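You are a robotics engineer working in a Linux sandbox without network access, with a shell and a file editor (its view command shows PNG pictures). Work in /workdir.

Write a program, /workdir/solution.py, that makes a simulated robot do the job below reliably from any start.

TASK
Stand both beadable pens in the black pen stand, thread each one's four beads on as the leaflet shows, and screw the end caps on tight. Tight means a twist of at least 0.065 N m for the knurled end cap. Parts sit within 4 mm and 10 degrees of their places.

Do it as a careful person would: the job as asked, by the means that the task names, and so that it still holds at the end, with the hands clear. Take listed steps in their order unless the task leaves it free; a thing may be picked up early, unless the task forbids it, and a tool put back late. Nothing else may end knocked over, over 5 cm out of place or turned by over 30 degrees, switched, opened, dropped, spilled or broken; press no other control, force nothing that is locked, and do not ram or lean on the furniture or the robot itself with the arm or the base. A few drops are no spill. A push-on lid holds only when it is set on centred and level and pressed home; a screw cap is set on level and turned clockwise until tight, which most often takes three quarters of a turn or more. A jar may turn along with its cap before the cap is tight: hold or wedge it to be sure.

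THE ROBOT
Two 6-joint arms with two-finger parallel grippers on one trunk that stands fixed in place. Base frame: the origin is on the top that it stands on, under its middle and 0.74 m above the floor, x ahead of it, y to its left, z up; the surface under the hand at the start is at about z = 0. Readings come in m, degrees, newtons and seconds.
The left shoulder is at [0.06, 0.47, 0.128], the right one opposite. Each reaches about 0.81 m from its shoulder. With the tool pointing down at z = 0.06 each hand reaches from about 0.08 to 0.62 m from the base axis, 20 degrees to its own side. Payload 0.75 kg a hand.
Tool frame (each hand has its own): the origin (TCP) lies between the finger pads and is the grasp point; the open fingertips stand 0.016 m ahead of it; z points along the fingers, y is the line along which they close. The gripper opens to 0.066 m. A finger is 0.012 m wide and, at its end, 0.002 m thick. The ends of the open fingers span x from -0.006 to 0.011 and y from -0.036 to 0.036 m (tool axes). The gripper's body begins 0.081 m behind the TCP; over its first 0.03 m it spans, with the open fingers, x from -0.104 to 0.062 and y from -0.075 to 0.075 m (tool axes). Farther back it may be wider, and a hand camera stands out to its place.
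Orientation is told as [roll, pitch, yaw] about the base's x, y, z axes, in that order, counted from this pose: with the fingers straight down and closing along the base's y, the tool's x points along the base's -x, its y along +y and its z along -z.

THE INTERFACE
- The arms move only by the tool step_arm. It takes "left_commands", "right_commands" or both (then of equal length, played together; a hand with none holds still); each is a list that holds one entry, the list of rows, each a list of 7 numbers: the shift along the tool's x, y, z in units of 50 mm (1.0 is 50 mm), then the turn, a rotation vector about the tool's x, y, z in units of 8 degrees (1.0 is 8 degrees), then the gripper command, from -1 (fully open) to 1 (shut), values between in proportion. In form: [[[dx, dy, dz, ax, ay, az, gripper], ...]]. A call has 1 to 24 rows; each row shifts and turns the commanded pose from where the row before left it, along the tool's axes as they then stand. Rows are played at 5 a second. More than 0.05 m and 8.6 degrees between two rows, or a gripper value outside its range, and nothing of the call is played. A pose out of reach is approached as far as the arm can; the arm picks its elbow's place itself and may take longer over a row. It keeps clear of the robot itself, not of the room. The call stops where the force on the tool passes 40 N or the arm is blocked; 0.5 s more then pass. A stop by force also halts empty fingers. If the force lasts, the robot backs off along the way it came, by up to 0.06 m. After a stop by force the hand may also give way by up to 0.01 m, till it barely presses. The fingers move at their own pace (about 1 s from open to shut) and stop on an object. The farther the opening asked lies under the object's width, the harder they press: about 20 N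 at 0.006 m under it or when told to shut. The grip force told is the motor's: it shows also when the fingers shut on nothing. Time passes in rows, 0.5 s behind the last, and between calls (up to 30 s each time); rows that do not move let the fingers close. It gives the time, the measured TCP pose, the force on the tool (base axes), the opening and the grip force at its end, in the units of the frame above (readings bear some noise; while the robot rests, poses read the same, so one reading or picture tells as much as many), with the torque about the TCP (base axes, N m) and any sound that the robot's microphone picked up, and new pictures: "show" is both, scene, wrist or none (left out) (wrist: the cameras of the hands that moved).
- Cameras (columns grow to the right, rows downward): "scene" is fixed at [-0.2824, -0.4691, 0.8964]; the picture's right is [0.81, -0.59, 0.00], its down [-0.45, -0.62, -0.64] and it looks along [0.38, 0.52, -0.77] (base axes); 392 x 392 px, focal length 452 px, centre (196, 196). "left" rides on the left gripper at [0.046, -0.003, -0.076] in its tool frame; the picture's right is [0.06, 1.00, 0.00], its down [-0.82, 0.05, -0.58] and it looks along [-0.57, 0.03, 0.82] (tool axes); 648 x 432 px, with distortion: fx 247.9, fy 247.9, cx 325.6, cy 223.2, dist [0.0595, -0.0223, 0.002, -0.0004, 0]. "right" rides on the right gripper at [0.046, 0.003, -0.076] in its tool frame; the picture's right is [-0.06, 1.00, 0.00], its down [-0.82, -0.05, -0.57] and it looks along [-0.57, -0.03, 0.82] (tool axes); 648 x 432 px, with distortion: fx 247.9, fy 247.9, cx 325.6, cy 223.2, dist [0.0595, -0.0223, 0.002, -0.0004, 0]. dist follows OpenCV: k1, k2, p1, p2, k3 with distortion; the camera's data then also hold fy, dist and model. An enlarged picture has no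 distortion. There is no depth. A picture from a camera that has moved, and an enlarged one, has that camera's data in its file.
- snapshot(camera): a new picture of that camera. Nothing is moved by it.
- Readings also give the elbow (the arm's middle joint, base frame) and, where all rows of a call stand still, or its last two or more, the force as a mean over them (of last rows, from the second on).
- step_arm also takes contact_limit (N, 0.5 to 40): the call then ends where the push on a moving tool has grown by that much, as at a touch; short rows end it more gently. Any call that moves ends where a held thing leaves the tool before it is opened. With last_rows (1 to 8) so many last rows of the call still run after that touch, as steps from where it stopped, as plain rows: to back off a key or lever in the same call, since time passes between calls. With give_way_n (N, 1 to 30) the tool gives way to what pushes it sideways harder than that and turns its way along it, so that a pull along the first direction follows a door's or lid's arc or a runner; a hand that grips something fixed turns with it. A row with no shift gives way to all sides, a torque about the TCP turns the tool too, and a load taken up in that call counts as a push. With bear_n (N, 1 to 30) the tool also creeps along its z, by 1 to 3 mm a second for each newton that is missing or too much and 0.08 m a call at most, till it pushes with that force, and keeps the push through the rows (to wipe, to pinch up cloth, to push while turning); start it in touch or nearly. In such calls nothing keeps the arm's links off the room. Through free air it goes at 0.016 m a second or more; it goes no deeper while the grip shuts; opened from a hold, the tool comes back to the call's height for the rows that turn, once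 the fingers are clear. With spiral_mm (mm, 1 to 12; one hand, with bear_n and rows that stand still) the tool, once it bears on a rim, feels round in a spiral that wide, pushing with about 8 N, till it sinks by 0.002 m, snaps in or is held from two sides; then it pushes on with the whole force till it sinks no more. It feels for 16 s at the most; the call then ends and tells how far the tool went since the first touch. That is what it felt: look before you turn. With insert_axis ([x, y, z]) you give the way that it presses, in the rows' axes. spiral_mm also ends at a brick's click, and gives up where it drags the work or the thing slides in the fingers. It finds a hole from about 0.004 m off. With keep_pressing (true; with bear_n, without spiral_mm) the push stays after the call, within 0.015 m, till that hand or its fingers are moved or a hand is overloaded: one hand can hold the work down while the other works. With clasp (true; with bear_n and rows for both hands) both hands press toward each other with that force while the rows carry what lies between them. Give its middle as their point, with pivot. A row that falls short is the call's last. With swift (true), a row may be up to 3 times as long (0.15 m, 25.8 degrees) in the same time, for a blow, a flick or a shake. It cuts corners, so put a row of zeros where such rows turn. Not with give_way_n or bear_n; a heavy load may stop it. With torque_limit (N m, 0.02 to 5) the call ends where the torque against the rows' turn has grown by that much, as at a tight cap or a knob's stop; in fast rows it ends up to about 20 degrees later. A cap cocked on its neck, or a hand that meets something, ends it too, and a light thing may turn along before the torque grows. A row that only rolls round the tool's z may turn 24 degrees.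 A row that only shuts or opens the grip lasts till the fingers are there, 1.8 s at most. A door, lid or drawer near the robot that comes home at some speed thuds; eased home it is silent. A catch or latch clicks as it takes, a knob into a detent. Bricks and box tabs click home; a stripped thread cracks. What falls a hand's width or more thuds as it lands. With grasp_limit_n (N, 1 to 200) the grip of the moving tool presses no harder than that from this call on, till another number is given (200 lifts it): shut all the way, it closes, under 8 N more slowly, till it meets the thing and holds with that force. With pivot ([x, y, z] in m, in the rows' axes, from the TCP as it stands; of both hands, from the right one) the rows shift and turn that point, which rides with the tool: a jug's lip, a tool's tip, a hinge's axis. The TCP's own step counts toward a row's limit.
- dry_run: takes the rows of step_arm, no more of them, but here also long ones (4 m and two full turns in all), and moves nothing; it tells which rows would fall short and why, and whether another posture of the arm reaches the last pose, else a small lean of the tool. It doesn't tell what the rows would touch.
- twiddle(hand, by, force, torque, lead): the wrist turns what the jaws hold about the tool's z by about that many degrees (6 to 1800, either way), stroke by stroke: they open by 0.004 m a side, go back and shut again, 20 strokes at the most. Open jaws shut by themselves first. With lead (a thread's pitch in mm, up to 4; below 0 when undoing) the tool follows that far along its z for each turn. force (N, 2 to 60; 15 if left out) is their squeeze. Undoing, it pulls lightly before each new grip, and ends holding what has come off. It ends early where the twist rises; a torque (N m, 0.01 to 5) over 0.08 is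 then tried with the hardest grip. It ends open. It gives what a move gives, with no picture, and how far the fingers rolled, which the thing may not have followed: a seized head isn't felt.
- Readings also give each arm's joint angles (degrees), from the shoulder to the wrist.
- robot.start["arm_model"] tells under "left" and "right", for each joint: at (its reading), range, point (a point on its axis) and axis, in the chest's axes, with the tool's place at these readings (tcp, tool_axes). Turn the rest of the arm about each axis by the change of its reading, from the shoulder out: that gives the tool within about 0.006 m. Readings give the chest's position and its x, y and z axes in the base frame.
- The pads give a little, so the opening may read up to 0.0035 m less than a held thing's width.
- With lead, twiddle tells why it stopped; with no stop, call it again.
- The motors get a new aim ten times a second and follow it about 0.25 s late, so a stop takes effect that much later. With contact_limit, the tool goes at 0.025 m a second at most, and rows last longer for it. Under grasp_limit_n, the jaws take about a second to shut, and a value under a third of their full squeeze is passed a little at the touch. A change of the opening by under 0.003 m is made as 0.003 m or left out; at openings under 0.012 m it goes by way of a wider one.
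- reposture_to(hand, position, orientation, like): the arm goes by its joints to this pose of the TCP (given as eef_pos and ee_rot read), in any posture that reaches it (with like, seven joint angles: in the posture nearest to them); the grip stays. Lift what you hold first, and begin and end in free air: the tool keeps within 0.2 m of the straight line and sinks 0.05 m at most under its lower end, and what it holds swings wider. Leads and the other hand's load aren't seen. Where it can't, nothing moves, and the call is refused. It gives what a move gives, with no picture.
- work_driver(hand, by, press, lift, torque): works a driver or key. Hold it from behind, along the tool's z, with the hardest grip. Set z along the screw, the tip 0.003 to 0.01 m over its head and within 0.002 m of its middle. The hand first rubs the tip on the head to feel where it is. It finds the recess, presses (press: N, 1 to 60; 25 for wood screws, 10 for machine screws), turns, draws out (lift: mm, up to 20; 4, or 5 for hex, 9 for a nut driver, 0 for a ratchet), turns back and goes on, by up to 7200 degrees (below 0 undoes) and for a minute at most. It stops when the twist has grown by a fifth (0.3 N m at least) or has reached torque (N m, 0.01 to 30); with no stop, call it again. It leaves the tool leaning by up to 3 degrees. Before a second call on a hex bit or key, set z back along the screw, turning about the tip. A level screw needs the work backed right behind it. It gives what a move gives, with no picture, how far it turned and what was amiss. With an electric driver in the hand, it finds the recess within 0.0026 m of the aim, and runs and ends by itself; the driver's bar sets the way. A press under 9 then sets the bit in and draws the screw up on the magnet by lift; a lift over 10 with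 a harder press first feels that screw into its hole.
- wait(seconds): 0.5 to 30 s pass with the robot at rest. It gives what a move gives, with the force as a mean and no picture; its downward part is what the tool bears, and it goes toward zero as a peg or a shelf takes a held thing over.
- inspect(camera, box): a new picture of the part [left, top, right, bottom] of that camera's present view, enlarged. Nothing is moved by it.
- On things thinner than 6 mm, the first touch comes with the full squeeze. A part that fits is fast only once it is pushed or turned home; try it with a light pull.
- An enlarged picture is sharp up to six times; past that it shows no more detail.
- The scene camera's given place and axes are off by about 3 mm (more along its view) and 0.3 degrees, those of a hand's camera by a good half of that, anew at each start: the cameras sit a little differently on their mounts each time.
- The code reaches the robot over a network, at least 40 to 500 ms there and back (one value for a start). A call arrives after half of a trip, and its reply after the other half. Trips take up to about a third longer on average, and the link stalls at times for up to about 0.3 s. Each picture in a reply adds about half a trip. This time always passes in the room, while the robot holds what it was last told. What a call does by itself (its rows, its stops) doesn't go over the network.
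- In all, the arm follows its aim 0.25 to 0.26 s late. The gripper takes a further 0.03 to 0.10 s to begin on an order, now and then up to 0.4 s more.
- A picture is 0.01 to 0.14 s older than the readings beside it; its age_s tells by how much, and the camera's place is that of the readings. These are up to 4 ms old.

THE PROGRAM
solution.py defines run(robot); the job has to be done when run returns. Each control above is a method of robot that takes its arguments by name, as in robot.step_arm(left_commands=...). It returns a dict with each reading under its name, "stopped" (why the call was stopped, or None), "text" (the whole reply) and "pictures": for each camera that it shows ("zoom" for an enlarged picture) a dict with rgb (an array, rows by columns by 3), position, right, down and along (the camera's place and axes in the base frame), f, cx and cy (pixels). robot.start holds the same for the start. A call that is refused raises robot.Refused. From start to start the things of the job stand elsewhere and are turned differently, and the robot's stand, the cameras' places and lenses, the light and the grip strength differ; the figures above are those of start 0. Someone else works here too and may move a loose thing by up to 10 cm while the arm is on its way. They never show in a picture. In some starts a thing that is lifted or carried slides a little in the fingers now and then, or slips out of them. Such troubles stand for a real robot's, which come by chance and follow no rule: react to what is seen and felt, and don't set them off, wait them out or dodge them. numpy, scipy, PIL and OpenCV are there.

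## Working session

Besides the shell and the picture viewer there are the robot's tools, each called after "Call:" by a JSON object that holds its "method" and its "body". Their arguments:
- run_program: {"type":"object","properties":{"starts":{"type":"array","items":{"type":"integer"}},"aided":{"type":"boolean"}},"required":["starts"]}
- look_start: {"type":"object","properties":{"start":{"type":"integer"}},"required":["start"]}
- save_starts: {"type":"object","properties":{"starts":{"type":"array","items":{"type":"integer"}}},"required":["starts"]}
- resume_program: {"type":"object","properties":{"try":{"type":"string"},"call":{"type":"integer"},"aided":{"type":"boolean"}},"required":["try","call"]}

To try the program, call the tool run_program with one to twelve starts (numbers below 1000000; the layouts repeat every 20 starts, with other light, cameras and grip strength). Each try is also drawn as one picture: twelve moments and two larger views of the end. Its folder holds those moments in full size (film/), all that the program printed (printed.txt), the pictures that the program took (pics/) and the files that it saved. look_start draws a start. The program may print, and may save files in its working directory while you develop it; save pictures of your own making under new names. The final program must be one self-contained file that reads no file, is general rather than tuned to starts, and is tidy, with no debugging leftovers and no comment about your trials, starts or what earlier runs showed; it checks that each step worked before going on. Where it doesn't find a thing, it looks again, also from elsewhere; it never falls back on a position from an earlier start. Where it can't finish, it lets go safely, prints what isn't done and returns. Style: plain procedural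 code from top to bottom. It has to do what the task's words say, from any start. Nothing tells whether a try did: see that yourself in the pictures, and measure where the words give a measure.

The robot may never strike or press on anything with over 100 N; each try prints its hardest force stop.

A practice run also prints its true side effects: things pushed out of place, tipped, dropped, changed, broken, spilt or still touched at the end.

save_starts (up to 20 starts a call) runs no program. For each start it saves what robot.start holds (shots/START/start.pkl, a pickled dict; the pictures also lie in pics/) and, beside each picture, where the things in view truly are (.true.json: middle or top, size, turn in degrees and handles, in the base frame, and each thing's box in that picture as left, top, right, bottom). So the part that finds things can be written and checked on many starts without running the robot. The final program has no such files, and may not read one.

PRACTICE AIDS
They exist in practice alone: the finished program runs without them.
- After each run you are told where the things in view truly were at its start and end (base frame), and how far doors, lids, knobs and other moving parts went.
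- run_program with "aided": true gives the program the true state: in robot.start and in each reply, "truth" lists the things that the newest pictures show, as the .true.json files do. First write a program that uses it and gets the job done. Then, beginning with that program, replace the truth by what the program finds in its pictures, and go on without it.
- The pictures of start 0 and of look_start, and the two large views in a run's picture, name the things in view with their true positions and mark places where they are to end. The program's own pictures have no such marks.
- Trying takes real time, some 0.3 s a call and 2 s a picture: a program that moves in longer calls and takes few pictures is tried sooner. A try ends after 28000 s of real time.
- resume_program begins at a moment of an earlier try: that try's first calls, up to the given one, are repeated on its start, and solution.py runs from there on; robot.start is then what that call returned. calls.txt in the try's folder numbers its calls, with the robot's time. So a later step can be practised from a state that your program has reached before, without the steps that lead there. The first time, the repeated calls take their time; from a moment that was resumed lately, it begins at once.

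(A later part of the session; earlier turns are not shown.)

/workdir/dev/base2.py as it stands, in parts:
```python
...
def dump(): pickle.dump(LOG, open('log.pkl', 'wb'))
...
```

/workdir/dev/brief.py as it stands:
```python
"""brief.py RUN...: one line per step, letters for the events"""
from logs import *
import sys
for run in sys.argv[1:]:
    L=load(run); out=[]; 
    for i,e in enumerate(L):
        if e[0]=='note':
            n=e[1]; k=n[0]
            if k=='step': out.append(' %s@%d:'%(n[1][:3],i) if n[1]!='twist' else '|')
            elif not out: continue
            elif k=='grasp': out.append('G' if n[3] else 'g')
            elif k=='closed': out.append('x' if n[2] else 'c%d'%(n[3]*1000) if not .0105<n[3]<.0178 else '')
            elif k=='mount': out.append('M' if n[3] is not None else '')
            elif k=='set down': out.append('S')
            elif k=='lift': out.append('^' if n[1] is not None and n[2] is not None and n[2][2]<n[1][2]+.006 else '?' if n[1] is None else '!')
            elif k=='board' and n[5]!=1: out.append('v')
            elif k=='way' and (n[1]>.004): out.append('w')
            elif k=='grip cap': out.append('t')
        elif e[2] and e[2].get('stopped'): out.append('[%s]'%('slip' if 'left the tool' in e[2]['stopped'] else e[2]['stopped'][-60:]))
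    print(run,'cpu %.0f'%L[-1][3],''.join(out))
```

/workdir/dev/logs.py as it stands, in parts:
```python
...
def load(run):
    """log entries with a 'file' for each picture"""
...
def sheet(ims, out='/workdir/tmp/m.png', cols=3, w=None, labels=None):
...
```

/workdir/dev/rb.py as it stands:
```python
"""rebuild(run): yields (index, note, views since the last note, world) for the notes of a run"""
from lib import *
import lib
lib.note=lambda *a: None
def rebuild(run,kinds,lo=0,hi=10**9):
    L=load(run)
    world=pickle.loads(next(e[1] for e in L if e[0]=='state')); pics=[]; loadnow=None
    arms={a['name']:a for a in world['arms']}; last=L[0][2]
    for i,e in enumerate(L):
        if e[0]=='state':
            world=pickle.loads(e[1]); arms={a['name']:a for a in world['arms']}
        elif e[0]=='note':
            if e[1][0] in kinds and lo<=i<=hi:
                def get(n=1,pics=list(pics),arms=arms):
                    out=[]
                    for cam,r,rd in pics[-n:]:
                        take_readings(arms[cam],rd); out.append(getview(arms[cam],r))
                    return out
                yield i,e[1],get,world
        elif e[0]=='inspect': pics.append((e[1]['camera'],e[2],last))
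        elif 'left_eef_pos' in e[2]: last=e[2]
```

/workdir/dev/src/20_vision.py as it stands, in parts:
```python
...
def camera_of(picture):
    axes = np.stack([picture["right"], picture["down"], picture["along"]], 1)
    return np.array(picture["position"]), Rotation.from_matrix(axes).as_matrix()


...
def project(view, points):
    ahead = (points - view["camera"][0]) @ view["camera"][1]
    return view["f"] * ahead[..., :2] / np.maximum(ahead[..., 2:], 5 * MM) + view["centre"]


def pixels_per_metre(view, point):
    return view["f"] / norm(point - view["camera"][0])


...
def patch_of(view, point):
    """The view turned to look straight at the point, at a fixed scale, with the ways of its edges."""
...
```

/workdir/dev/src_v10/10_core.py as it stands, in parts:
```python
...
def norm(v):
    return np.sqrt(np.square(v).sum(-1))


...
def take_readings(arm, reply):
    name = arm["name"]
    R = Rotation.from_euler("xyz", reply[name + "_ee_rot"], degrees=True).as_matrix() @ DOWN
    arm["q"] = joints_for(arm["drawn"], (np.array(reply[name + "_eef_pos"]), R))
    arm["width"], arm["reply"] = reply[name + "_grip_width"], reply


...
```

```bash
cd /workdir/dev; python3 brief.py 051_start1058 | head -90; cat show.py | head -40
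```

```text
051_start1058 cpu 357  pin@133:GM tea@202:GM blu@280:GSGxvGSGM pur@512:GM yel@601:vvGc19vGc18SGM gol@881:G[slip]vG[slip]vGM sil@1133:GM whi@1197:GM gre@1263:GM red@1334:GSvGM[slip]vGS[ after the stop); the commanded pose is now the measured one]vGM cap@1650:vvvvvvvvvvvvvvvvvvvvvvvvvvvvvvvvvvvvvvvvvvvvvvvvvv
"""show.py run [first last] [kinds]: the notes of a run, compactly"""
from logs import *
import sys
from scipy.spatial.transform import Rotation
mm=lambda v: '('+' '.join('%.1f'%x for x in np.asarray(v)*1000)+')'
def ax(R): a=R[:,2]; return 't%.0f/az%.0f'%(np.degrees(np.arccos(np.clip(a[2],-1,1))),np.degrees(np.arctan2(a[1],a[0])))
def tool(R):
    M=R@np.diag([-1.,1,-1]); yaw=np.degrees(np.arctan2(-M[0,1],M[1,1])); p=np.degrees(np.arctan2(-M[2,0],M[2,2])); return 'yaw%.0f p%.0f'%(yaw,p)
def inh(h): a=h[1][:,2]; return mm(h[0])+' lean%.0f skew%.0f'%(np.degrees(np.arctan2(a[0],-a[2])),np.degrees(np.arcsin(np.clip(a[1],-1,1))))
def fmt(a):
    k=a[0]
    if k=='spot': return 'spot %s %s %.0f'%(mm(a[1][:2]),a[2],a[3])
    if k=='examine': return 'examine %s %s %s'%(a[1],mm(a[2][0]),{n:round(float(s)) for n,s in a[3].items()})
    if k=='board': return 'board %s moved %s turned %s share %.2f score %.2f'%(a[1],mm(a[3][0]-a[2][0]),np.degrees(Rotation.from_matrix(a[3][1]@a[2][1].T).as_rotvec()).round(1),a[4],a[5])
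    if k=='lift': return 'lift %s %s'%tuple(None if v is None else mm(v) for v in a[1:])
    if k=='way': return '   way %.0f %s'%(a[1]*1000,a[2] and len(a[2]))
    if k=='examined': return 'examined %s %s %s hole %.2f'%(a[1],mm(a[2][0]),ax(a[2][1]),a[3])
    if k=='sight': return 'sight %s moved %s %s->%s score %.0f share %.2f %s'%(a[1],mm(a[3][0]-a[2][0]),ax(a[2][1]),ax(a[3][1]),a[4],a[5],a[6])
    if k=='pen': return 'pen %s n=%d %s %s share %.2f moved %s'%(a[1],a[2],mm(a[4][0]),ax(a[4][1]),a[5],mm(a[4][0]-a[6][0]) if isinstance(a[6],tuple) else '')
    if k=='found pen': return 'found pen %s guess %s %s -> %s %s roll %.0f share %.2f sunk %s'%(a[1],mm(a[2][0]),ax(a[2][1]),mm(a[3][0]),ax(a[3][1]),np.degrees(np.arctan2(a[3][1][1,0],a[3][1][0,0]))%90,a[4],a[5])
    if k=='stand': return 'stand %.2f %.2f %s'%(a[1],a[2],mm(a[3][0]))
    if k=='grasp': return 'grasp %s cost %.2f '%(a[1],a[2])+('%s %s %s open %.0f'%(a[3][0],mm(a[3][1][0]),tool(a[3][1][1]),a[3][2]*1000) if a[3] else 'NONE')
    if k=='load': return 'load %s %s w%.1f'%(a[1],inh(a[2]),a[3]*1000)
    if k=='closed': return 'closed %s %s w%.1f %s'%(a[1],a[2],a[3]*1000,inh(a[4]))
    if k=='settle': return 'settle %s -> %s'%(mm(a[1]),a[2] if isinstance(a[2],str) else mm(a[2]))
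    if k=='lower': return 'lower %s %s w%.1f F%s'%(mm(a[1]),a[2],a[3]*1000,a[4])
    if k=='mount': return 'mount %s %s %s holds %s'%(a[1],a[2],None if a[3] is None else tool(a[3]),a[4])
    if k=='set down': return 'set down %s cost %.2f '%(a[1],a[2][0])+('%s %s'%(mm(a[2][1][0][0]),tool(a[2][1][0][1])) if a[2][1] else 'NONE')
    if k=='hover stand': return 'hover stand %.2f %s %s'%(a[1],mm(a[2][:3]),np.degrees(a[2][3:]))
    if k=='twiddle': return 'twiddle '+' | '.join(l for l in a[1].split('\n') if 'roll' in l or 'twist' in l)[:300]
    if k=='trim': return '   trim %s F%.1f'%(mm(a[1]),a[2])
    if k=='lost': return 'LOST %s %s'%(a[1],mm(a[2]))
    return ' '.join(str(x) for x in a)
if __name__=='__main__':
    L=load(sys.argv[1]); a=sys.argv[2:]; lo,hi=(int(a[0]),int(a[1])) if len(a)>1 and a[0].isdigit() else (0,10**9)
    kinds=a[-1].split(',') if a and not a[-1].isdigit() else None
    clock=0;calls=0
    for i,e in enumerate(L):
        if e[2]: clock=e[2].get('clock',clock); calls+=e[0]!='start'
        if not lo<=i<=hi: continue
```

```bash
cd /workdir/dev; python3 brief.py 051_start1062 | head -90;  python3 brief.py 051_start1071 | head -90
```

```text
051_start1062 cpu 156  pin@131:GM tea@205:GM blu@277:GM pur@354:G^M yel@430:vvGM gol@618:GM[slip]vGM sil@761:GM whi@824:GM gre@887:GM red@958:GM cap@1027:GM|tttt cap@1256:vvvvvvvvvvvvvvvvvvvvvvvvvvvvvvvvvvvvvvvvvvvvvvvvvvvv
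051_start1071 cpu 373  pin@134:GM tea@205:GM blu@275:GM pur@354:G^M yel@435:GM gol@506:GM sil@589:G^MMMMSG^MMMMSvvGMMMMSGMMMMSGMMMMSGMMMMSGMMMMSGMMMMSGMMMMSGMM[slip]vvvvvvvvvvvvvvvvvvvGMMMMSGMMMMS
```

```bash
cd /workdir/dev; python3 show.py 051_start1071 500 760 step,grasp,closed,load,mount,pen,stand,sight,lower,set\ down,lost | head -100
```

```text
500 c257 t356 LOST yellow (217.3 -83.9 180.9)
504 c260 t358 sight yellow moved (0.0 -0.0 0.3) t0/az154->t0/az46 score 137 share 0.78 yellow
506 c260 t358 step gold pink
522 c268 t371 grasp gold cost 0.00 left (289.2 108.9 24.4) yaw167 p-10 open 32
528 c272 t378 sight gold moved (-0.4 0.0 -0.4) t0/az-148->t0/az-179 score 92 share 0.94 gold
539 c277 t383 closed gold False w13.5 (3.9 -0.8 14.9) lean-12 skew0
542 c279 t384 sight gold moved (0.2 0.4 1.0) t0/az151->t4/az160 score 57 share 0.98 gold
543 c279 t384 load gold (3.5 0.1 14.4) lean-14 skew-0 w13.2
545 c279 t384 mount gold left yaw-75 p-14 holds True
555 c287 t394 pen pink n=3 (214.0 -7.5 47.1) t0/az-78 share 0.73 moved (-0.0 -2.4 0.3)
557 c288 t394 sight gold moved (-0.1 0.5 -0.0) t0/az-95->t2/az-81 score 50 share 0.91 gold
558 c288 t394 load gold (3.7 0.1 14.3) lean-15 skew-0 w13.2
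563 c290 t397 lower (-0.4 -0.4 -1.1) None w13.2 F[1.3, -1.7, 0.7]
569 c292 t398 lower (-0.8 0.1 -1.2) None w13.2 F[-0.5, -1.4, 1.0]
575 c294 t400 lower (0.0 -0.6 0.6) None w13.2 F[-0.5, 0.5, -0.4]
579 c295 t401 lower (0.4 -0.8 1.4) None w13.2 F[-0.4, -2.4, 0.5]
583 c297 t403 LOST gold (213.4 -7.8 180.5)
587 c300 t406 sight gold moved (-0.1 0.1 1.0) t0/az-78->t0/az-66 score 77 share 0.83 gold
589 c300 t406 step silver teal
611 c310 t418 grasp silver cost 0.00 right (143.0 -294.3 25.5) yaw59 p-0 open 32
617 c314 t424 sight silver moved (2.1 2.3 0.9) t0/az-106->t1/az82 score 36 share 0.46 silver
624 c317 t427 closed silver False w13.2 (2.3 0.1 13.2) lean1 skew0
633 c322 t429 sight silver moved (0.1 -0.5 2.1) t1/az63->t4/az-162 score 28 share 0.38 silver
634 c322 t429 load silver (2.6 -0.3 12.3) lean3 skew1 w12.9
636 c322 t429 mount silver right yaw60 p3 holds True
644 c328 t436 pen teal n=3 (216.6 -84.7 46.0) t0/az168 share 0.49 moved (0.3 0.4 -1.5)
646 c329 t436 sight silver moved (-0.0 0.3 -1.1) t0/az-122->t1/az-76 score 26 share 0.36 silver
648 c329 t436 mount silver right yaw90 p3 holds True
656 c335 t441 pen teal n=3 (216.2 -84.8 46.2) t0/az114 share 0.47 moved (-0.4 -0.1 0.2)
658 c336 t441 sight silver moved (0.1 -0.1 -0.3) t0/az-172->t3/az-100 score 18 share 0.50 silver
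660 c336 t441 mount silver right yaw30 p3 holds True
670 c344 t449 pen teal n=3 (216.7 -85.3 46.1) t0/az146 share 0.52 moved (0.5 -0.5 -0.1)
672 c345 t449 sight silver moved (-0.3 -0.2 -0.1) t0/az141->t1/az143 score 28 share 0.37 silver
673 c345 t449 load silver (2.9 -0.3 12.4) lean4 skew2 w12.9
678 c347 t452 lower (0.2 -0.1 -0.2) None w12.9 F[0.6, 0.7, 0.7]
682 c348 t452 lower (0.0 0.5 -1.2) None w13.2 F[1.4, 0.5, 0.8]
686 c349 t453 lower (-0.8 -0.1 -5.9) None w12.9 F[2.0, 1.1, 8.5]
689 c350 t454 mount silver right yaw120 p4 holds True
699 c358 t463 pen teal n=3 (218.8 -81.6 45.2) t1/az135 share 0.06 moved (2.1 3.7 -0.9)
710 c365 t475 stand 0.00 0.90 (215.0 -45.0 -2.0)
711 c365 t475 set down silver cost 1.61 (81.2 -150.7 17.2) yaw90 p4
743 c382 t506 grasp silver cost 0.00 right (187.7 167.6 26.0) yaw-129 p30 open 32
754 c390 t524 sight silver moved (-1.2 2.0 -2.3) t0/az-129->t2/az-112 score 50 share 0.39 silver
cpu 373 pictures 655
```

```bash
cd /workdir/dev; python3 show.py 051_start1071 0 135 spot | head -40;  python3 show.py 051_start1071 589 612 | grep -v way | head -40; echo; python3 show.py 051_start1062 1256 1500 spot,examine,examined,step | head -60
```

```text
80 c56 t102 spot (180.8 -245.0) white 67
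82 c57 t102 spot (151.8 -206.0) green 59
84 c58 t102 spot (143.8 -297.0) cap 12
86 c59 t102 spot (197.8 -206.0) purple 46
88 c60 t102 spot (212.8 -90.0) silver -32
90 c61 t102 spot (120.8 -312.0) silver -14
92 c62 t102 spot (232.8 -111.0) silver -28
94 c63 t102 spot (120.8 -173.0) silver -12
96 c64 t102 spot (279.8 -311.0) silver -26
98 c65 t102 spot (278.8 -277.0) silver -22
100 c66 t102 spot (245.8 -229.0) silver -22
102 c67 t102 spot (244.8 -252.0) silver -23
110 c71 t118 spot (101.4 121.3) blue 62
112 c72 t118 spot (233.4 98.3) yellow 94
114 c73 t118 spot (153.4 187.3) red 50
116 c74 t118 spot (196.4 176.3) cap 2
118 c75 t118 spot (289.4 108.3) gold 28
120 c76 t118 spot (243.4 125.3) silver -19
122 c77 t118 spot (243.4 146.3) silver -22
124 c78 t118 spot (277.4 205.3) silver -23
126 c79 t118 spot (119.4 65.3) cap -17
128 c80 t118 spot (277.4 66.3) silver -18
130 c81 t118 spot (119.4 204.3) silver -18
132 c82 t118 spot (277.4 164.3) silver -27
cpu 373 pictures 655
589 c300 t406 step silver teal
596 c304 t414 examine white (180.5 -245.2 13.1) {'cap': -19, 'faceted': 52, 'spacer': -8}
598 c305 t414 board right moved (0.0 -0.7 -0.2) turned [-0.3  0.1  0.3] share 0.93 score 1.00
599 c305 t414 examined white (180.2 -245.9 13.2) t0/az-161 hole 0.99
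603 c307 t416 examine cap (142.5 -294.6 13.1) {'cap': 4, 'faceted': -28, 'spacer': 10}
607 c309 t418 examine silver (142.7 -295.8 12.4) {'cap': 15, 'faceted': -23, 'spacer': 21}
609 c310 t418 board right moved (0.0 -0.1 -0.5) turned [ 0. -0. -0.] share 0.87 score 1.00
610 c310 t418 examined silver (141.4 -296.9 11.5) t0/az-106 hole -1.91
611 c310 t418 grasp silver cost 0.00 right (143.0 -294.3 25.5) yaw59 p-0 open 32
cpu 373 pictures 655

1256 c634 t999 step cap pink
1265 c639 t1008 spot (251.6 185.9) cap -26
1267 c640 t1008 spot (240.6 174.9) cap -24
1269 c641 t1008 spot (115.6 254.9) cap -14
1271 c642 t1008 spot (274.6 115.9) cap -31
1273 c643 t1008 spot (274.6 254.9) cap -14
1275 c644 t1008 spot (273.6 137.9) cap -30
1277 c645 t1008 spot (240.6 196.9) cap -25
1279 c646 t1008 spot (209.6 72.9) cap -35
1281 c647 t1008 spot (235.6 50.9) cap -29
1283 c648 t1008 spot (197.6 50.9) cap -24
1285 c649 t1008 spot (176.6 272.9) cap -38
1287 c650 t1008 spot (217.6 273.9) cap -39
1296 c655 t1025 spot (254.1 -195.9) cap -23
1298 c656 t1025 spot (119.1 -266.9) cap -22
1300 c657 t1025 spot (278.1 -264.9) cap -24
1302 c658 t1025 spot (276.1 -126.9) cap -32
1304 c659 t1025 spot (243.1 -185.9) cap -28
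1306 c660 t1025 spot (276.1 -149.9) cap -33
1308 c661 t1025 spot (195.1 -87.9) cap -24
1310 c662 t1025 spot (243.1 -206.9) cap -21
1318 c666 t1039 spot (253.0 181.0) cap -29
1320 c667 t1039 spot (264.0 192.0) cap -26
1322 c668 t1039 spot (242.0 170.0) cap -26
1324 c669 t1039 spot (200.0 45.0) cap -26
1326 c670 t1039 spot (117.0 112.0) cap -22
1328 c671 t1039 spot (276.0 252.0) cap -18
1330 c672 t1039 spot (276.0 112.0) cap -11
1332 c673 t1039 spot (239.0 44.0) cap -25
1334 c674 t1039 spot (212.0 65.0) cap -46
1336 c675 t1039 spot (242.0 192.0) cap -34
1338 c676 t1039 spot (215.0 93.0) cap -38
1340 c677 t1039 spot (233.0 25.0) cap -35
1344 c679 t1052 examine cap (278.6 110.6 13.2) {'cap': -36}
1348 c681 t1054 examine cap (278.6 110.6 13.2) {'cap': -54}
1356 c685 t1062 spot (253.0 -192.0) cap -12
1358 c686 t1062 spot (275.0 -123.0) cap -26
1360 c687 t1062 spot (277.0 -262.0) cap -33
1362 c688 t1062 spot (242.0 -181.0) cap -13
1364 c689 t1062 spot (306.0 35.0) cap -38
1366 c690 t1062 spot (277.0 -226.0) cap -29
1368 c691 t1062 spot (117.0 -125.0) cap -25
1370 c692 t1062 spot (242.0 -203.0) cap -32
1372 c693 t1062 spot (193.0 -83.0) cap -31
1374 c694 t1062 spot (213.0 50.0) cap -14
1376 c695 t1062 spot (232.0 -84.0) cap -31
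1383 c699 t1081 examine cap (229.9 93.8 7.2) {'cap': -37}
1390 c704 t1091 examine cap (229.9 93.8 7.2) {'cap': -39}
1396 c707 t1100 examine cap (245.2 -179.4 57.0) {'cap': -30}
1401 c710 t1108 examine cap (245.2 -179.4 57.0) {'cap': -37}
1405 c712 t1112 examine cap (251.4 -192.3 57.2) {'cap': -29}
1412 c717 t1122 examine cap (251.4 -192.3 57.2) {'cap': -22}
1420 c721 t1130 spot (254.0 183.0) cap -20
1422 c722 t1130 spot (280.0 -118.0) cap -9
1424 c723 t1130 spot (276.0 113.0) cap -16
1426 c724 t1130 spot (265.0 172.0) cap -19
1428 c725 t1130 spot (214.0 70.0) cap -50
1430 c726 t1130 spot (242.0 172.0) cap -31
1432 c727 t1130 spot (216.0 97.0) cap -41
1434 c728 t1130 spot (240.0 -74.0) None -99
```

```bash
cd /workdir/dev; python3 show.py 051_start1058 1650 2600 spot,examine,examined,step | grep -v 'None -99' | head -60; python3 show.py 051_start1062 0 3000 spot,examine,examined,step | grep -v 'None -99' | head -80
```

```text
1650 c850 t1231 step cap teal
1655 c853 t1235 examine cap (74.5 136.1 13.0) {'cap': -38}
1659 c855 t1238 examine cap (74.5 136.1 13.0) {'cap': -47}
1663 c857 t1240 examine cap (98.8 144.0 13.0) {'cap': -14}
1670 c862 t1249 examine cap (98.8 144.0 13.0) {'cap': -44}
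1680 c868 t1259 spot (152.5 -193.7) cap -15
1684 c870 t1259 spot (102.5 -105.7) cap -33
1686 c871 t1259 spot (175.5 -124.7) cap -19
1688 c872 t1259 spot (111.5 -82.7) cap -16
1690 c873 t1259 spot (163.5 -180.7) cap -37
1692 c874 t1259 spot (17.5 -123.7) cap -19
1694 c875 t1259 spot (175.5 -263.7) cap -32
1696 c876 t1259 spot (141.5 -181.7) cap -22
1698 c877 t1259 spot (175.5 -240.7) cap -33
1700 c878 t1259 spot (141.5 -203.7) cap -25
1708 c882 t1268 spot (64.5 156.1) cap -9
1710 c883 t1268 spot (49.5 144.1) cap -20
1712 c884 t1268 spot (108.5 208.1) cap -15
1714 c885 t1268 spot (53.5 171.1) cap -32
1716 c886 t1268 spot (80.5 167.1) cap -27
1718 c887 t1268 spot (75.5 140.1) cap -22
1720 c888 t1268 spot (120.5 343.1) cap -54
1724 c890 t1273 examine cap (66.7 155.4 13.0) {'cap': -50}
1729 c893 t1280 examine cap (66.7 155.4 13.0) {'cap': -35}
1739 c899 t1294 spot (180.0 -124.0) cap -9
1741 c900 t1294 spot (179.0 -263.0) cap -25
1743 c901 t1294 spot (120.0 -83.0) cap -25
1745 c902 t1294 spot (21.0 -124.0) cap -14
1747 c903 t1294 spot (158.0 -76.0) cap -28
1749 c904 t1294 spot (109.0 -108.0) cap -35
1751 c905 t1294 spot (136.0 -6.0) cap -39
1756 c908 t1300 examine cap (182.1 -122.7 13.2) {'cap': -36}
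1762 c912 t1305 examine cap (182.1 -122.7 13.2) {'cap': -46}
1766 c914 t1306 examine cap (25.1 -122.0 13.1) {'cap': -43}
1770 c916 t1309 examine cap (25.1 -122.0 13.1) {'cap': -45}
1776 c919 t1313 spot (147.0 -78.0) cap -21
1778 c920 t1313 spot (174.0 -126.0) cap -22
1780 c921 t1313 spot (15.0 -125.0) cap -11
1782 c922 t1313 spot (14.0 -264.0) cap -19
1784 c923 t1313 spot (97.0 -107.0) cap -35
1786 c924 t1313 spot (170.0 -88.0) cap -26
1788 c925 t1313 spot (102.0 -279.0) cap -36
1790 c926 t1313 spot (113.0 -99.0) cap -27
1792 c927 t1313 spot (108.0 -84.0) cap -23
1796 c929 t1318 examine cap (11.8 -125.4 13.2) {'cap': -36}
1800 c931 t1321 examine cap (11.8 -125.4 13.2) {'cap': -40}
1809 c936 t1331 spot (56.0 138.0) cap 1
1811 c937 t1331 spot (197.0 179.0) cap 20
1813 c938 t1331 spot (45.0 154.0) cap -24
1815 c939 t1331 spot (177.0 -120.0) cap -16
1817 c940 t1331 spot (86.0 74.0) cap -24
1819 c941 t1331 spot (40.0 127.0) cap -34
1821 c942 t1331 spot (71.0 149.0) cap -24
1823 c943 t1331 spot (67.0 122.0) cap -29
1825 c944 t1331 spot (135.0 51.0) cap -32
1829 c946 t1336 examine cap (57.2 139.5 13.1) {'cap': -54}
1833 c948 t1339 examine cap (57.2 139.5 13.1) {'cap': -35}
1837 c950 t1341 examine cap (196.4 180.0 57.1) {'cap': -14}
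1841 c952 t1343 examine cap (196.4 180.0 57.1) {'cap': -33}
1847 c955 t1346 spot (78.0 157.0) cap 14
77 c53 t116 spot (138.2 -139.3) purple 56
79 c54 t116 spot (244.2 -121.3) white 78
81 c55 t116 spot (181.2 -202.3) green 52
83 c56 t116 spot (249.2 -249.3) silver 25
85 c57 t116 spot (197.2 -263.3) cap 7
87 c58 t116 spot (118.2 -263.3) silver -15
89 c59 t116 spot (275.2 -163.3) cap -27
91 c60 t116 spot (241.2 -181.3) silver -23
93 c61 t116 spot (274.2 -122.3) silver -20
95 c62 t116 spot (276.2 -261.3) silver -21
97 c63 t116 spot (417.2 -323.3) cap -23
99 c64 t116 spot (116.2 -124.3) silver -16
107 c68 t138 spot (256.6 238.1) red 46
109 c69 t138 spot (250.6 98.1) blue 40
111 c70 t138 spot (226.6 176.1) cap 9
113 c71 t138 spot (177.6 274.1) gold 50
115 c72 t138 spot (239.6 198.1) cap -22
117 c73 t138 spot (239.6 176.1) cap -24
119 c74 t138 spot (115.6 116.1) silver -10
121 c75 t138 spot (274.6 159.1) silver -25
123 c76 t138 spot (273.6 256.1) silver -25
125 c77 t138 spot (274.6 118.1) silver -22
127 c78 t138 spot (114.6 254.1) silver -15
129 c79 t138 spot (273.6 215.1) silver -24
131 c79 t138 step pink pink
205 c115 t210 step teal teal
277 c150 t273 step blue teal
284 c154 t284 examine blue (250.7 97.7 8.1) {'round': 67}
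287 c155 t284 examined blue (250.8 97.1 8.3) t0/az-140 hole -1.00
354 c187 t335 step purple pink
360 c191 t341 examine purple (138.3 -141.2 14.1) {'round': 59}
363 c192 t341 examined purple (138.4 -141.1 13.8) t0/az72 hole 1.00
430 c224 t388 step yellow teal
436 c228 t395 examine white (241.5 -122.6 13.1) {'cap': -18, 'faceted': 51, 'spacer': -6}
439 c229 t395 examined white (241.9 -124.1 12.5) t0/az161 hole 1.00
443 c231 t398 examine silver (248.9 -250.0 10.1) {'cap': -6, 'faceted': -29, 'spacer': 56}
447 c233 t402 examine silver (248.8 -252.0 9.6) {'cap': -9, 'faceted': -20, 'spacer': 61}
450 c234 t402 examined silver (248.9 -251.7 9.7) t0/az-31 hole 1.90
454 c236 t406 examine cap (194.0 -261.4 13.1) {'cap': -2, 'faceted': -27, 'spacer': 16}
458 c238 t409 examine silver (193.9 -262.6 12.2) {'cap': 12, 'faceted': -20, 'spacer': 27}
461 c239 t409 examined silver (193.4 -262.9 14.2) t0/az69 hole -1.90
467 c242 t417 examine cap (222.5 176.4 13.2) {'cap': 2, 'faceted': -23, 'spacer': 12}
471 c244 t422 examine silver (222.8 177.2 14.0) {'cap': 23, 'faceted': -37, 'spacer': -8}
474 c245 t422 examined cap (221.5 176.8 15.6) t0/az-19 hole -1.81
478 c247 t426 examine gold (178.9 273.9 4.0) {'cap': 0, 'faceted': -14, 'spacer': 67}
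482 c249 t430 examine gold (179.6 275.0 4.1) {'cap': -17, 'faceted': -25, 'spacer': 29}
485 c250 t430 examined gold (179.7 275.2 4.8) t0/az94 hole 1.82
493 c254 t438 spot (254.5 -191.0) cap -9
495 c255 t438 spot (389.5 -390.0) white -46
497 c256 t438 spot (277.5 -122.0) cap -17
501 c258 t438 spot (195.5 -82.0) silver -19
503 c259 t438 spot (118.5 -124.0) cap -19
505 c260 t438 spot (278.5 -261.0) silver -21
507 c261 t438 spot (235.5 -81.0) silver -18
511 c263 t453 examine cap (253.0 -189.3 57.1) {'cap': -19, 'faceted': -38, 'spacer': -19}
516 c266 t462 examine cap (253.0 -189.3 57.1) {'cap': -35, 'faceted': -42, 'spacer': -36}
524 c270 t473 spot (318.9 185.0) yellow 87
526 c271 t473 spot (252.9 187.0) silver -26
528 c272 t473 spot (208.9 67.0) silver -42
530 c273 t473 spot (241.9 176.0) cap -18
532 c274 t473 spot (274.9 258.0) silver -21
534 c275 t473 spot (276.9 118.0) silver -11
538 c277 t473 spot (240.9 197.0) silver -23
540 c278 t473 spot (117.9 116.0) silver -16
544 c280 t487 examine yellow (320.0 185.9 7.1) {'cap': -19, 'faceted': 67, 'spacer': -10}
547 c281 t487 examined yellow (319.9 185.1 8.7) t0/az-135 hole 1.00
618 c314 t532 step gold pink
645 t556 STOP step_arm stopped in row 4 (left hand): the held thing left the tool; the commanded pose is now the measured one
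657 c334 t564 examine silver (275.3 114.5 14.0) {'cap': -45, 'faceted': -60, 'spacer': -33}
663 c338 t574 examine silver (275.3 114.5 14.0) {'cap': -14, 'faceted': -53, 'spacer': -15}
669 c341 t578 spot (188.7 256.0) gold 40
671 c342 t578 spot (248.7 189.0) silver -23
673 c343 t578 spot (237.7 178.0) cap -24
675 c344 t578 spot (272.7 157.0) silver -24
677 c345 t578 spot (114.7 117.0) silver -20
679 c346 t578 spot (270.7 258.0) silver -21
681 c347 t578 spot (273.7 119.0) silver -20
683 c348 t578 spot (237.7 200.0) cap -17
685 c349 t578 spot (112.7 256.0) cap -18
687 c350 t578 spot (287.7 157.0) cap -23
```

```bash
cd /workdir/dev; cat logs.py; cat an_exam.py; cat an_metal.py; cat harness.py; ls ../runs | sed 's/_start.*//' | uniq -c | tail -15; du -sh ../runs; df -h /workdir | tail -1
```

```text
import pickle, glob, numpy as np, cv2, os
np.set_printoptions(precision=2, suppress=True, linewidth=200)
def load(run):
    """log entries with a 'file' for each picture"""
    d = run if os.path.isdir(run) else '/workdir/runs/' + run
    if os.path.exists(d + '/log2.pkl'): return pickle.load(open(d + '/log2.pkl', 'rb'))
    L = pickle.load(open(d + '/log.pkl', 'rb'))
    files = {int(cv2.imread(f)[::7, ::7].sum()): os.path.abspath(f) for f in sorted(glob.glob(d + '/pics/*.png'))}
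    for e in L:
        if e[2]:
            for c in e[2].get('pictures', {}).values(): c['file'] = files.get(c['sum'])
    pickle.dump(L, open(d + '/log2.pkl', 'wb'))
    return L
def filled(r):
    r = dict(r)
    if 'pictures' in r: r['pictures'] = {k: dict(c, rgb=cv2.imread(c['file'])[..., ::-1].copy()) for k, c in r['pictures'].items()}
    return r
def sheet(ims, out='/workdir/tmp/m.png', cols=3, w=None, labels=None):
    if w: ims = [cv2.resize(i, (w, int(i.shape[0] * w / i.shape[1])), interpolation=cv2.INTER_AREA if i.shape[1] > w else cv2.INTER_CUBIC) for i in ims]
    H = max(i.shape[0] for i in ims); W = max(i.shape[1] for i in ims)
    M = np.zeros((H * ((len(ims) + cols - 1) // cols), W * cols, 3), np.uint8)
    for k, i in enumerate(ims):
        i = np.clip(i, 0, 255).astype(np.uint8)
        if i.ndim == 2: i = np.dstack([i] * 3)
        M[k // cols * H:k // cols * H + i.shape[0], k % cols * W:k % cols * W + i.shape[1]] = i
        if labels:
            for j, line in enumerate(str(labels[k]).split('\n')):
                for th, c in ((2, (0, 0, 0)), (1, (255, 255, 0))): cv2.putText(M, line, (k % cols * W + 2, k // cols * H + 10 + 11 * j), 0, 0.36, c, th, cv2.LINE_AA)
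    cv2.imwrite(out, M[..., ::-1])
"""replays examine on recorded views"""
from rb import *
import lib,sys
for run in sys.argv[1:]:
    L=load(run); seqs=[]; prev=-99
    for i,n,get,world in rebuild(run,['examine']):
        between=[e for e in L[max(prev,0)+1:i] if e[0]=='note' and e[1][0] not in('way',)]
        v=get()[0]
        if not seqs or between or norm(seqs[-1]['pose'][0]-n[2][0])>.012 or len(seqs[-1]['views'])>=5: seqs.append(dict(i=i,name=n[1],pose=n[2],views=[],world=world,truth=L[i-1][2].get('truth',[])))
        seqs[-1]['views'].append(v); prev=i
    out=[]
    for s in seqs[:40]:
        views=list(s['views']); used=[0]
        lib.employ=lambda r,w,a: a
        lib.go_and_face=lambda *a: bool(views)
        def lk(*a): used[0]+=1; return views.pop(0)
        lib.look=lk
        part=dict(name=s['name'],form=FORMS[s['name']],pose=s['pose'],sure=False,places=[],failures=[])
        w=dict(s['world'],parts=[part]); lib.examine(None,w,part)
        T=[t for t in s['truth'] if norm(np.array(t['centre'])-s['pose'][0])<.016 and 'board' not in t['name']]
        t=angle_between(part['pose'][1][:,2],Z)
        if part['sure']:
            tt=T[0]['tilt'] if T else None
            err=None if tt is None else abs(t-tt) if part['form']=='cap' else abs(min(t,180-t)-min(tt,180-tt))
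            if not T or part['name'] not in T[0]['name'] or err>12: out.append('WRONG %d %s t%.0f truth %s'%(s['i'],part['name'],t,[(x['name'],x['tilt']) for x in T]))
            elif used[0]!=len(s['views']): out.append('%d %s %d/%d'%(s['i'],part['name'],used[0],len(s['views'])))
        elif T: out.append('unsure %d %s %d truth %s'%(s['i'],s['name'],used[0],[(x['name'],x['tilt']) for x in T]))
    print(run,len(seqs),'; '.join(out),flush=True)
from rb import *
import sys
rows=[];ims=[];labs=[]
for s in (0,1,3,4,5,6,7,8,9,10,11,12):
    run='023_start%d'%s; L=load(run)
    for i,e in enumerate(L):
        if e[0]=='note' and e[1][0]=='metal':
            j=next(j for j in range(i+1,i+4) if L[j][0]=='note' and L[j][1][0]!='metal') if any(L[j][0]=='note' and L[j][1][0]!='metal' for j in range(i+1,i+4)) else None
            if j is None or L[i-1][0]=='note' and L[i-1][1][0] in('metal','spot','sight'): continue
            n=L[j][1]; k=n[0]
            p={'spot':lambda:n[1],'examined':lambda:n[2][0],'sight':lambda:n[3][0]}.get(k,lambda:None)()
            if p is None: continue
            r=next(L[m][2] for m in range(i,0,-1) if L[m][2] and L[m][2].get('truth'))
            T=[t for t in r['truth'] if 'spacer' in t['name'] and norm(np.array(t['centre'])-p)<0.016]
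            if T: rows.append((T[0]['name'][:4],k,s,i,e[1][1],T[0]['tilt'],p[2]))
for name in ('gold','silv'):
    for k in ('spot','examined','sight'):
        R=sorted([r for r in rows if r[0]==name and r[1]==k],key=lambda r:r[4][2],reverse=name=='gold')
        print(name,k,len(R),' '.join('%.3f(s%d z%.0f t%d)'%(r[4][2],r[2],r[6]*1000,r[5]) for r in R[:7]),'| median %.3f'%np.median([r[4][2] for r in R]))


# ---- development harness ----
import pickle as _pickle, time as _time, copy as _copy
_LOG = []
_W = {}
def _strip(r):
    r = dict(r)
    if 'pictures' in r: r['pictures'] = {k: {a: b for a, b in c.items() if a != 'rgb'} | {'sum': int(c['rgb'][::7, ::7].sum())} for k, c in r['pictures'].items()}
    return r
class _Logged:
    def __init__(s, robot): s._r = robot; s.start = robot.start; s.Refused = robot.Refused; s.last = robot.start; s.truth = {}; _LOG.append(('start', {}, _strip(robot.start), 0.0))
    def __getattr__(s, name):
        def call(**kw):
            r = getattr(s._r, name)(**kw); s.last = r
            _LOG.append((name, kw, _strip(r), _time.process_time())); return r
        return call
def _snapshot():
    w = dict(_W['world'], sightings=[])
    return _pickle.dumps(w)
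def note(*a):
    if a[0] == 'world': _W['world'] = a[1]; return
    if a[0] in ('step', 'mount', 'lost'): _LOG.append(('state', _snapshot(), None, _time.process_time()))
    _LOG.append(('note', _copy.deepcopy(a), None, _time.process_time()))
_run = run
def run(robot):
    np.set_printoptions(precision=2, suppress=True, linewidth=200)
    cv2.setNumThreads(1)
    try: _run(_Logged(robot))
    finally:
        if _W: _LOG.append(('state', _snapshot(), None, _time.process_time()))
        _pickle.dump(_LOG, open('log.pkl', 'wb'))
      6 037
      6 038
     12 039
      1 040
     12 041
     12 042
     12 043
      1 044
      1 045
      1 046
      1 047
      1 048
      1 049
     12 050
     12 051
12G	../runs
/dev/vda        252G   14G   68G  17% /
```

```bash
cd /workdir/dev; cat rb.py; cat an_capsize.py; cat lib.py | head
```

```text
"""rebuild(run): yields (index, note, views since the last note, world) for the notes of a run"""
from lib import *
import lib
lib.note=lambda *a: None
def rebuild(run,kinds,lo=0,hi=10**9):
    L=load(run)
    world=pickle.loads(next(e[1] for e in L if e[0]=='state')); pics=[]; loadnow=None
    arms={a['name']:a for a in world['arms']}; last=L[0][2]
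    for i,e in enumerate(L):
        if e[0]=='state':
            world=pickle.loads(e[1]); arms={a['name']:a for a in world['arms']}
        elif e[0]=='note':
            if e[1][0] in kinds and lo<=i<=hi:
                def get(n=1,pics=list(pics),arms=arms):
                    out=[]
                    for cam,r,rd in pics[-n:]:
                        take_readings(arms[cam],rd); out.append(getview(arms[cam],r))
                    return out
                yield i,e[1],get,world
        elif e[0]=='inspect': pics.append((e[1]['camera'],e[2],last))
        elif 'left_eef_pos' in e[2]: last=e[2]
from lib import *
import os
S=[]
for d in sorted(sum([glob.glob('/workdir/runs/%s_*'%a) for a in sys.argv[1:]],[])):
    run_=os.path.basename(d); L=load(run_)
    for i,e in enumerate(L):
        if e[0]=='state': blob=e[1]
        if e[0]=='note' and e[1][0]=='pen' and e[1][2]==3 and L[i+1][0]=='inspect' and L[i+2][1][:2]==('sight','cap') and L[i+3][1][0]=='load':
            arm=[a for a in pickle.loads(blob)['arms'] if a['name']==L[i+1][1]['camera']][0]
            take_readings(arm,[x[2] for x in L[:i] if x[0]=='step_arm'][-1])
            pic=filled(L[i+1][2])['pictures']['zoom']; dr=arm['drawn']
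            v=placed({'arm':arm,'q':joints_for(dr,compose(camera_of(pic),inverse(dr['camera']))),'width':arm['width'],'rgb':pic['rgb'],'f':pic['f'],'centre':np.array([pic['cx'],pic['cy']])-.5})
            ps=[t for t in L[i+1][2].get('truth') or [] if 'cap' in t['name'] and t['centre'][2]>.15]
            if ps: S.append((v,L[i+2][1][3],ps[0]['centre'][2],e[1][4][0][2]-.048))
print(len(S),ps[0]['size'] if ps else '')
for r,h,c,top in ((7,7,.5,6.5),(7.1,7,.5,6.6),(7.15,7,.5,6.6),(7,7,.5,6.7),(7,7,.3,6.7),(7.1,7,.3,6.8),(7,7,.5,0),(7.1,7.1,.5,6.6)):
    shape=[lathe([(r-c,-h),(r,-h+.6),(r,h-.6),(r-c,h)],(top,)*bool(top),(top,)*bool(top))]; out=[]
    for v,g,z,dz in S:
        p,share,_=fit([v],shape,g,[2*MM]*3+[rad(1)]*3,.8*MM); out.append(((p[0][2]-z-dz)*1000,share))
    out=np.array(out); print(r,h,c,top,'z err %.2f sd %.2f share %.3f'%(out[:,0].mean(),out[:,0].std(),out[:,1].mean()))
import glob, types, sys
from logs import *
src = ''.join(open(f).read() for f in sorted(glob.glob('/workdir/dev/src/*.py')))
open('/workdir/tmp/built.py', 'w').write(src)
exec(compile(src, '/workdir/tmp/built.py', 'exec'), globals())
def arms_of(L):
    robot = types.SimpleNamespace(start=L[0][2])
    return {n: new_arm(robot, n) for n in ('left', 'right')}
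def views_of(L, arms=None):
    """(index, last note, arm, picture entry) for each inspect, with the arms' readings kept up to date"""
```

```bash
cd /workdir/dev; sed -n 10,60p lib.py; cat > ds_metal.py <<'E'
"""collects examine views of caps and spacers with truth"""
from rb import *
import sys, os
out=[]
for d in sorted(sum([glob.glob('/workdir/runs/%s_*'%a) for a in sys.argv[1:]],[])):
    run=os.path.basename(d); L=load(run); prev=-99; seq=0
    for i,n,get,world in rebuild(run,['examine']):
        truth=L[i-1][2].get('truth',[]) if L[i-1][2] else []
        T=[t for t in truth if norm(np.array(t['centre'])-n[2][0])<.014 and ('cap' in t['name'] or 'spacer' in t['name'])]
        between=[e for e in L[max(prev,0)+1:i] if e[0]=='note' and e[1][0] not in('way',)]
        if between or prev<0: seq+=1
        prev=i
        if not T: continue
        v=get()[0]
        p=project(v,n[2][0]); h=int(0.026*pixels_per_metre(v,n[2][0])); x0,y0=max(int(p[0])-h,0),max(int(p[1])-h,0)
        v=dict(v,rgb=v['rgb'][y0:int(p[1])+h,x0:int(p[0])+h].copy(),hidden=v['hidden'][y0:int(p[1])+h,x0:int(p[0])+h].copy(),centre=v['centre']-[x0,y0],arm={'greys':v['arm']['greys'],'load':None})
        out.append(dict(run=run,i=i,seq=seq,view=v,pose=n[2],truth=T[0],scores=n[3]))
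pickle.dump(out,open('/workdir/tmp/metal.pkl','wb')); print(len(out), out[0]['truth'])
E

```

```text
    """(index, last note, arm, picture entry) for each inspect, with the arms' readings kept up to date"""
    arms = arms or arms_of(L); tag = None
    for i, e in enumerate(L):
        if e[0] == 'note': tag = e[1]
        elif e[0] == 'state': continue
        elif 'left_eef_pos' in e[2]:
            for a in arms.values(): take_readings(a, e[2])
        elif e[0] == 'inspect': yield i, tag, arms[e[1]['camera']], e[2]
def getview(arm, r): return view_of(arm, filled(r)['pictures']['zoom'])
def overlay(view, shape=None, pose=None, im=None, colour=(0, 255, 0), step=6, mask=False):
    im = (255 * (view['rgb'] / 255.) ** .8).astype(np.uint8) if im is None else im
    if mask: im[cv2.morphologyEx(view['hidden'], cv2.MORPH_GRADIENT, np.ones((2, 2))) > 0] = (255, 0, 255)
    if shape:
        for u in edges_of(view, shape, pose, step)[1]:
            if np.abs(u).max() < 2000: cv2.circle(im, tuple(np.round(u * 16).astype(int)), 12, colour, -1, cv2.LINE_AA, 4)
    return im
```

```bash
cd /workdir/dev; python3 - <<'E'
s=open('rb.py').read()
s=s.replace("""                        take_readings(arms[cam],rd); out""","""                        arms[cam].setdefault('shift',1e6*np.eye(3,4)); arms[cam].setdefault('first_camera',camera_of(L[0][2]['pictures'][cam]))
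                        take_readings(arms[cam],rd); out""")
open('rb.py','w').write(s)
E
time python3 ds_metal.py 037 038 039 041 042 043 050 051 2>&1 | tail -5; ls -la ../tmp/metal.pkl
```

```text
826 {'name': 'gold spacer bead', 'centre': [0.248, 0.046, 0.01], 'size': [0.015, 0.015, 0.008], 'yaw': 47.0, 'tilt': 0, 'foot_top_z': [0.006, 0.014]}
-rw-r--r-- 1 agent agent 689137157 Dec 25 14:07 ../tmp/metal.pkl
real	0m47.647s
user	0m44.557s
sys	0m2.672s
```

```bash
cd /workdir/dev; cat > an_m2.py <<'E'
from lib import *
D=pickle.load(open('/workdir/tmp/metal.pkl','rb'))
import collections
print(collections.Counter((d['truth']['name'][:4],int(round(d['truth']['tilt']/45))) for d in D))
for lab,sel in (('old',lambda r:r<'050'),('050',lambda r:r[:3]=='050'),('051',lambda r:r[:3]=='051')):
  for nm in ('knur','silv','gold'):
    for tl in (0,2,4):
        m=[d['scores']['cap']-d['scores']['spacer'] for d in D if sel(d['run']) and d['truth']['name'][:4]==nm and int(round(d['truth']['tilt']/45))==tl and 'cap' in d['scores'] and 'spacer' in d['scores']]
        c=[d['scores']['cap'] for d in D if sel(d['run']) and d['truth']['name'][:4]==nm and int(round(d['truth']['tilt']/45))==tl and 'cap' in d['scores']]
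        if m: print(lab,nm,tl*45,len(m),'cap-spacer',np.percentile(m,[0,10,50,90,100]).round(),'cap',np.percentile(c,[0,10,50,90,100]).round())
ims=[];labs=[]
for d in D:
    if d['truth']['name'][:4]=='knur' and 'spacer' in d['scores'] and 'cap' in d['scores'] and d['scores']['cap']-d['scores']['spacer']<0:
        ims.append(patch_of(d['view'],d['pose'][0])['rgb']); labs.append('%s %d\nt%d c%.0f s%.0f'%(d['run'][1:3]+d['run'][9:],d['i'],d['truth']['tilt'],d['scores']['cap'],d['scores']['spacer']))
print(len(ims)); sheet(ims[:48],cols=8,w=160,labels=labs)
E
python3 an_m2.py
```

```text
Counter({('knur', 0): 298, ('silv', 0): 145, ('gold', 0): 141, ('knur', 2): 120, ('gold', 1): 36, ('knur', 4): 33, ('knur', 1): 17, ('silv', 1): 14, ('silv', 2): 12, ('silv', 4): 10})
old knur 0 60 cap-spacer [-13.   2.  17.  28.  38.] cap [-41.   7.  23.  35.  40.]
old knur 90 12 cap-spacer [45. 47. 57. 63. 67.] cap [ 9. 24. 40. 50. 58.]
old silv 0 86 cap-spacer [-69. -60. -41. -29. -14.] cap [-19. -15.   6.  23.  32.]
old silv 90 10 cap-spacer [-45. -31. -23.  -5.  18.] cap [-30. -23. -17.  -8.  -3.]
old gold 0 86 cap-spacer [-61. -55. -44. -31. -19.] cap [-19. -15.   4.  29.  37.]
050 knur 0 11 cap-spacer [-0.  5. 14. 28. 28.] cap [-9.  7. 24. 34. 39.]
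050 knur 90 4 cap-spacer [46. 46. 52. 64. 68.] cap [-33.  18.  34.  45.  55.]
050 silv 0 20 cap-spacer [-74. -59. -46. -27. -25.] cap [-16. -15.   3.  20.  27.]
050 silv 90 2 cap-spacer [-34. -34. -34. -34. -33.] cap [-20. -20. -20. -19. -19.]
050 gold 0 22 cap-spacer [-60. -54. -40. -30. -22.] cap [-18. -14.   6.  33.  35.]
051 knur 0 29 cap-spacer [-23. -16.  -3.  28.  31.] cap [-47. -11.   7.  17.  27.]
051 knur 90 4 cap-spacer [47. 49. 58. 61. 61.] cap [18. 20. 34. 44. 50.]
051 silv 0 23 cap-spacer [-79. -67. -59. -47. -42.] cap [-20. -17.  -9.  -5.  -4.]
051 silv 180 2 cap-spacer [-68. -67. -62. -57. -55.] cap [-15. -15. -14. -13. -13.]
051 gold 0 25 cap-spacer [-72. -67. -60. -45. -40.] cap [-29. -17.  -7.   1.   5.]
22
```

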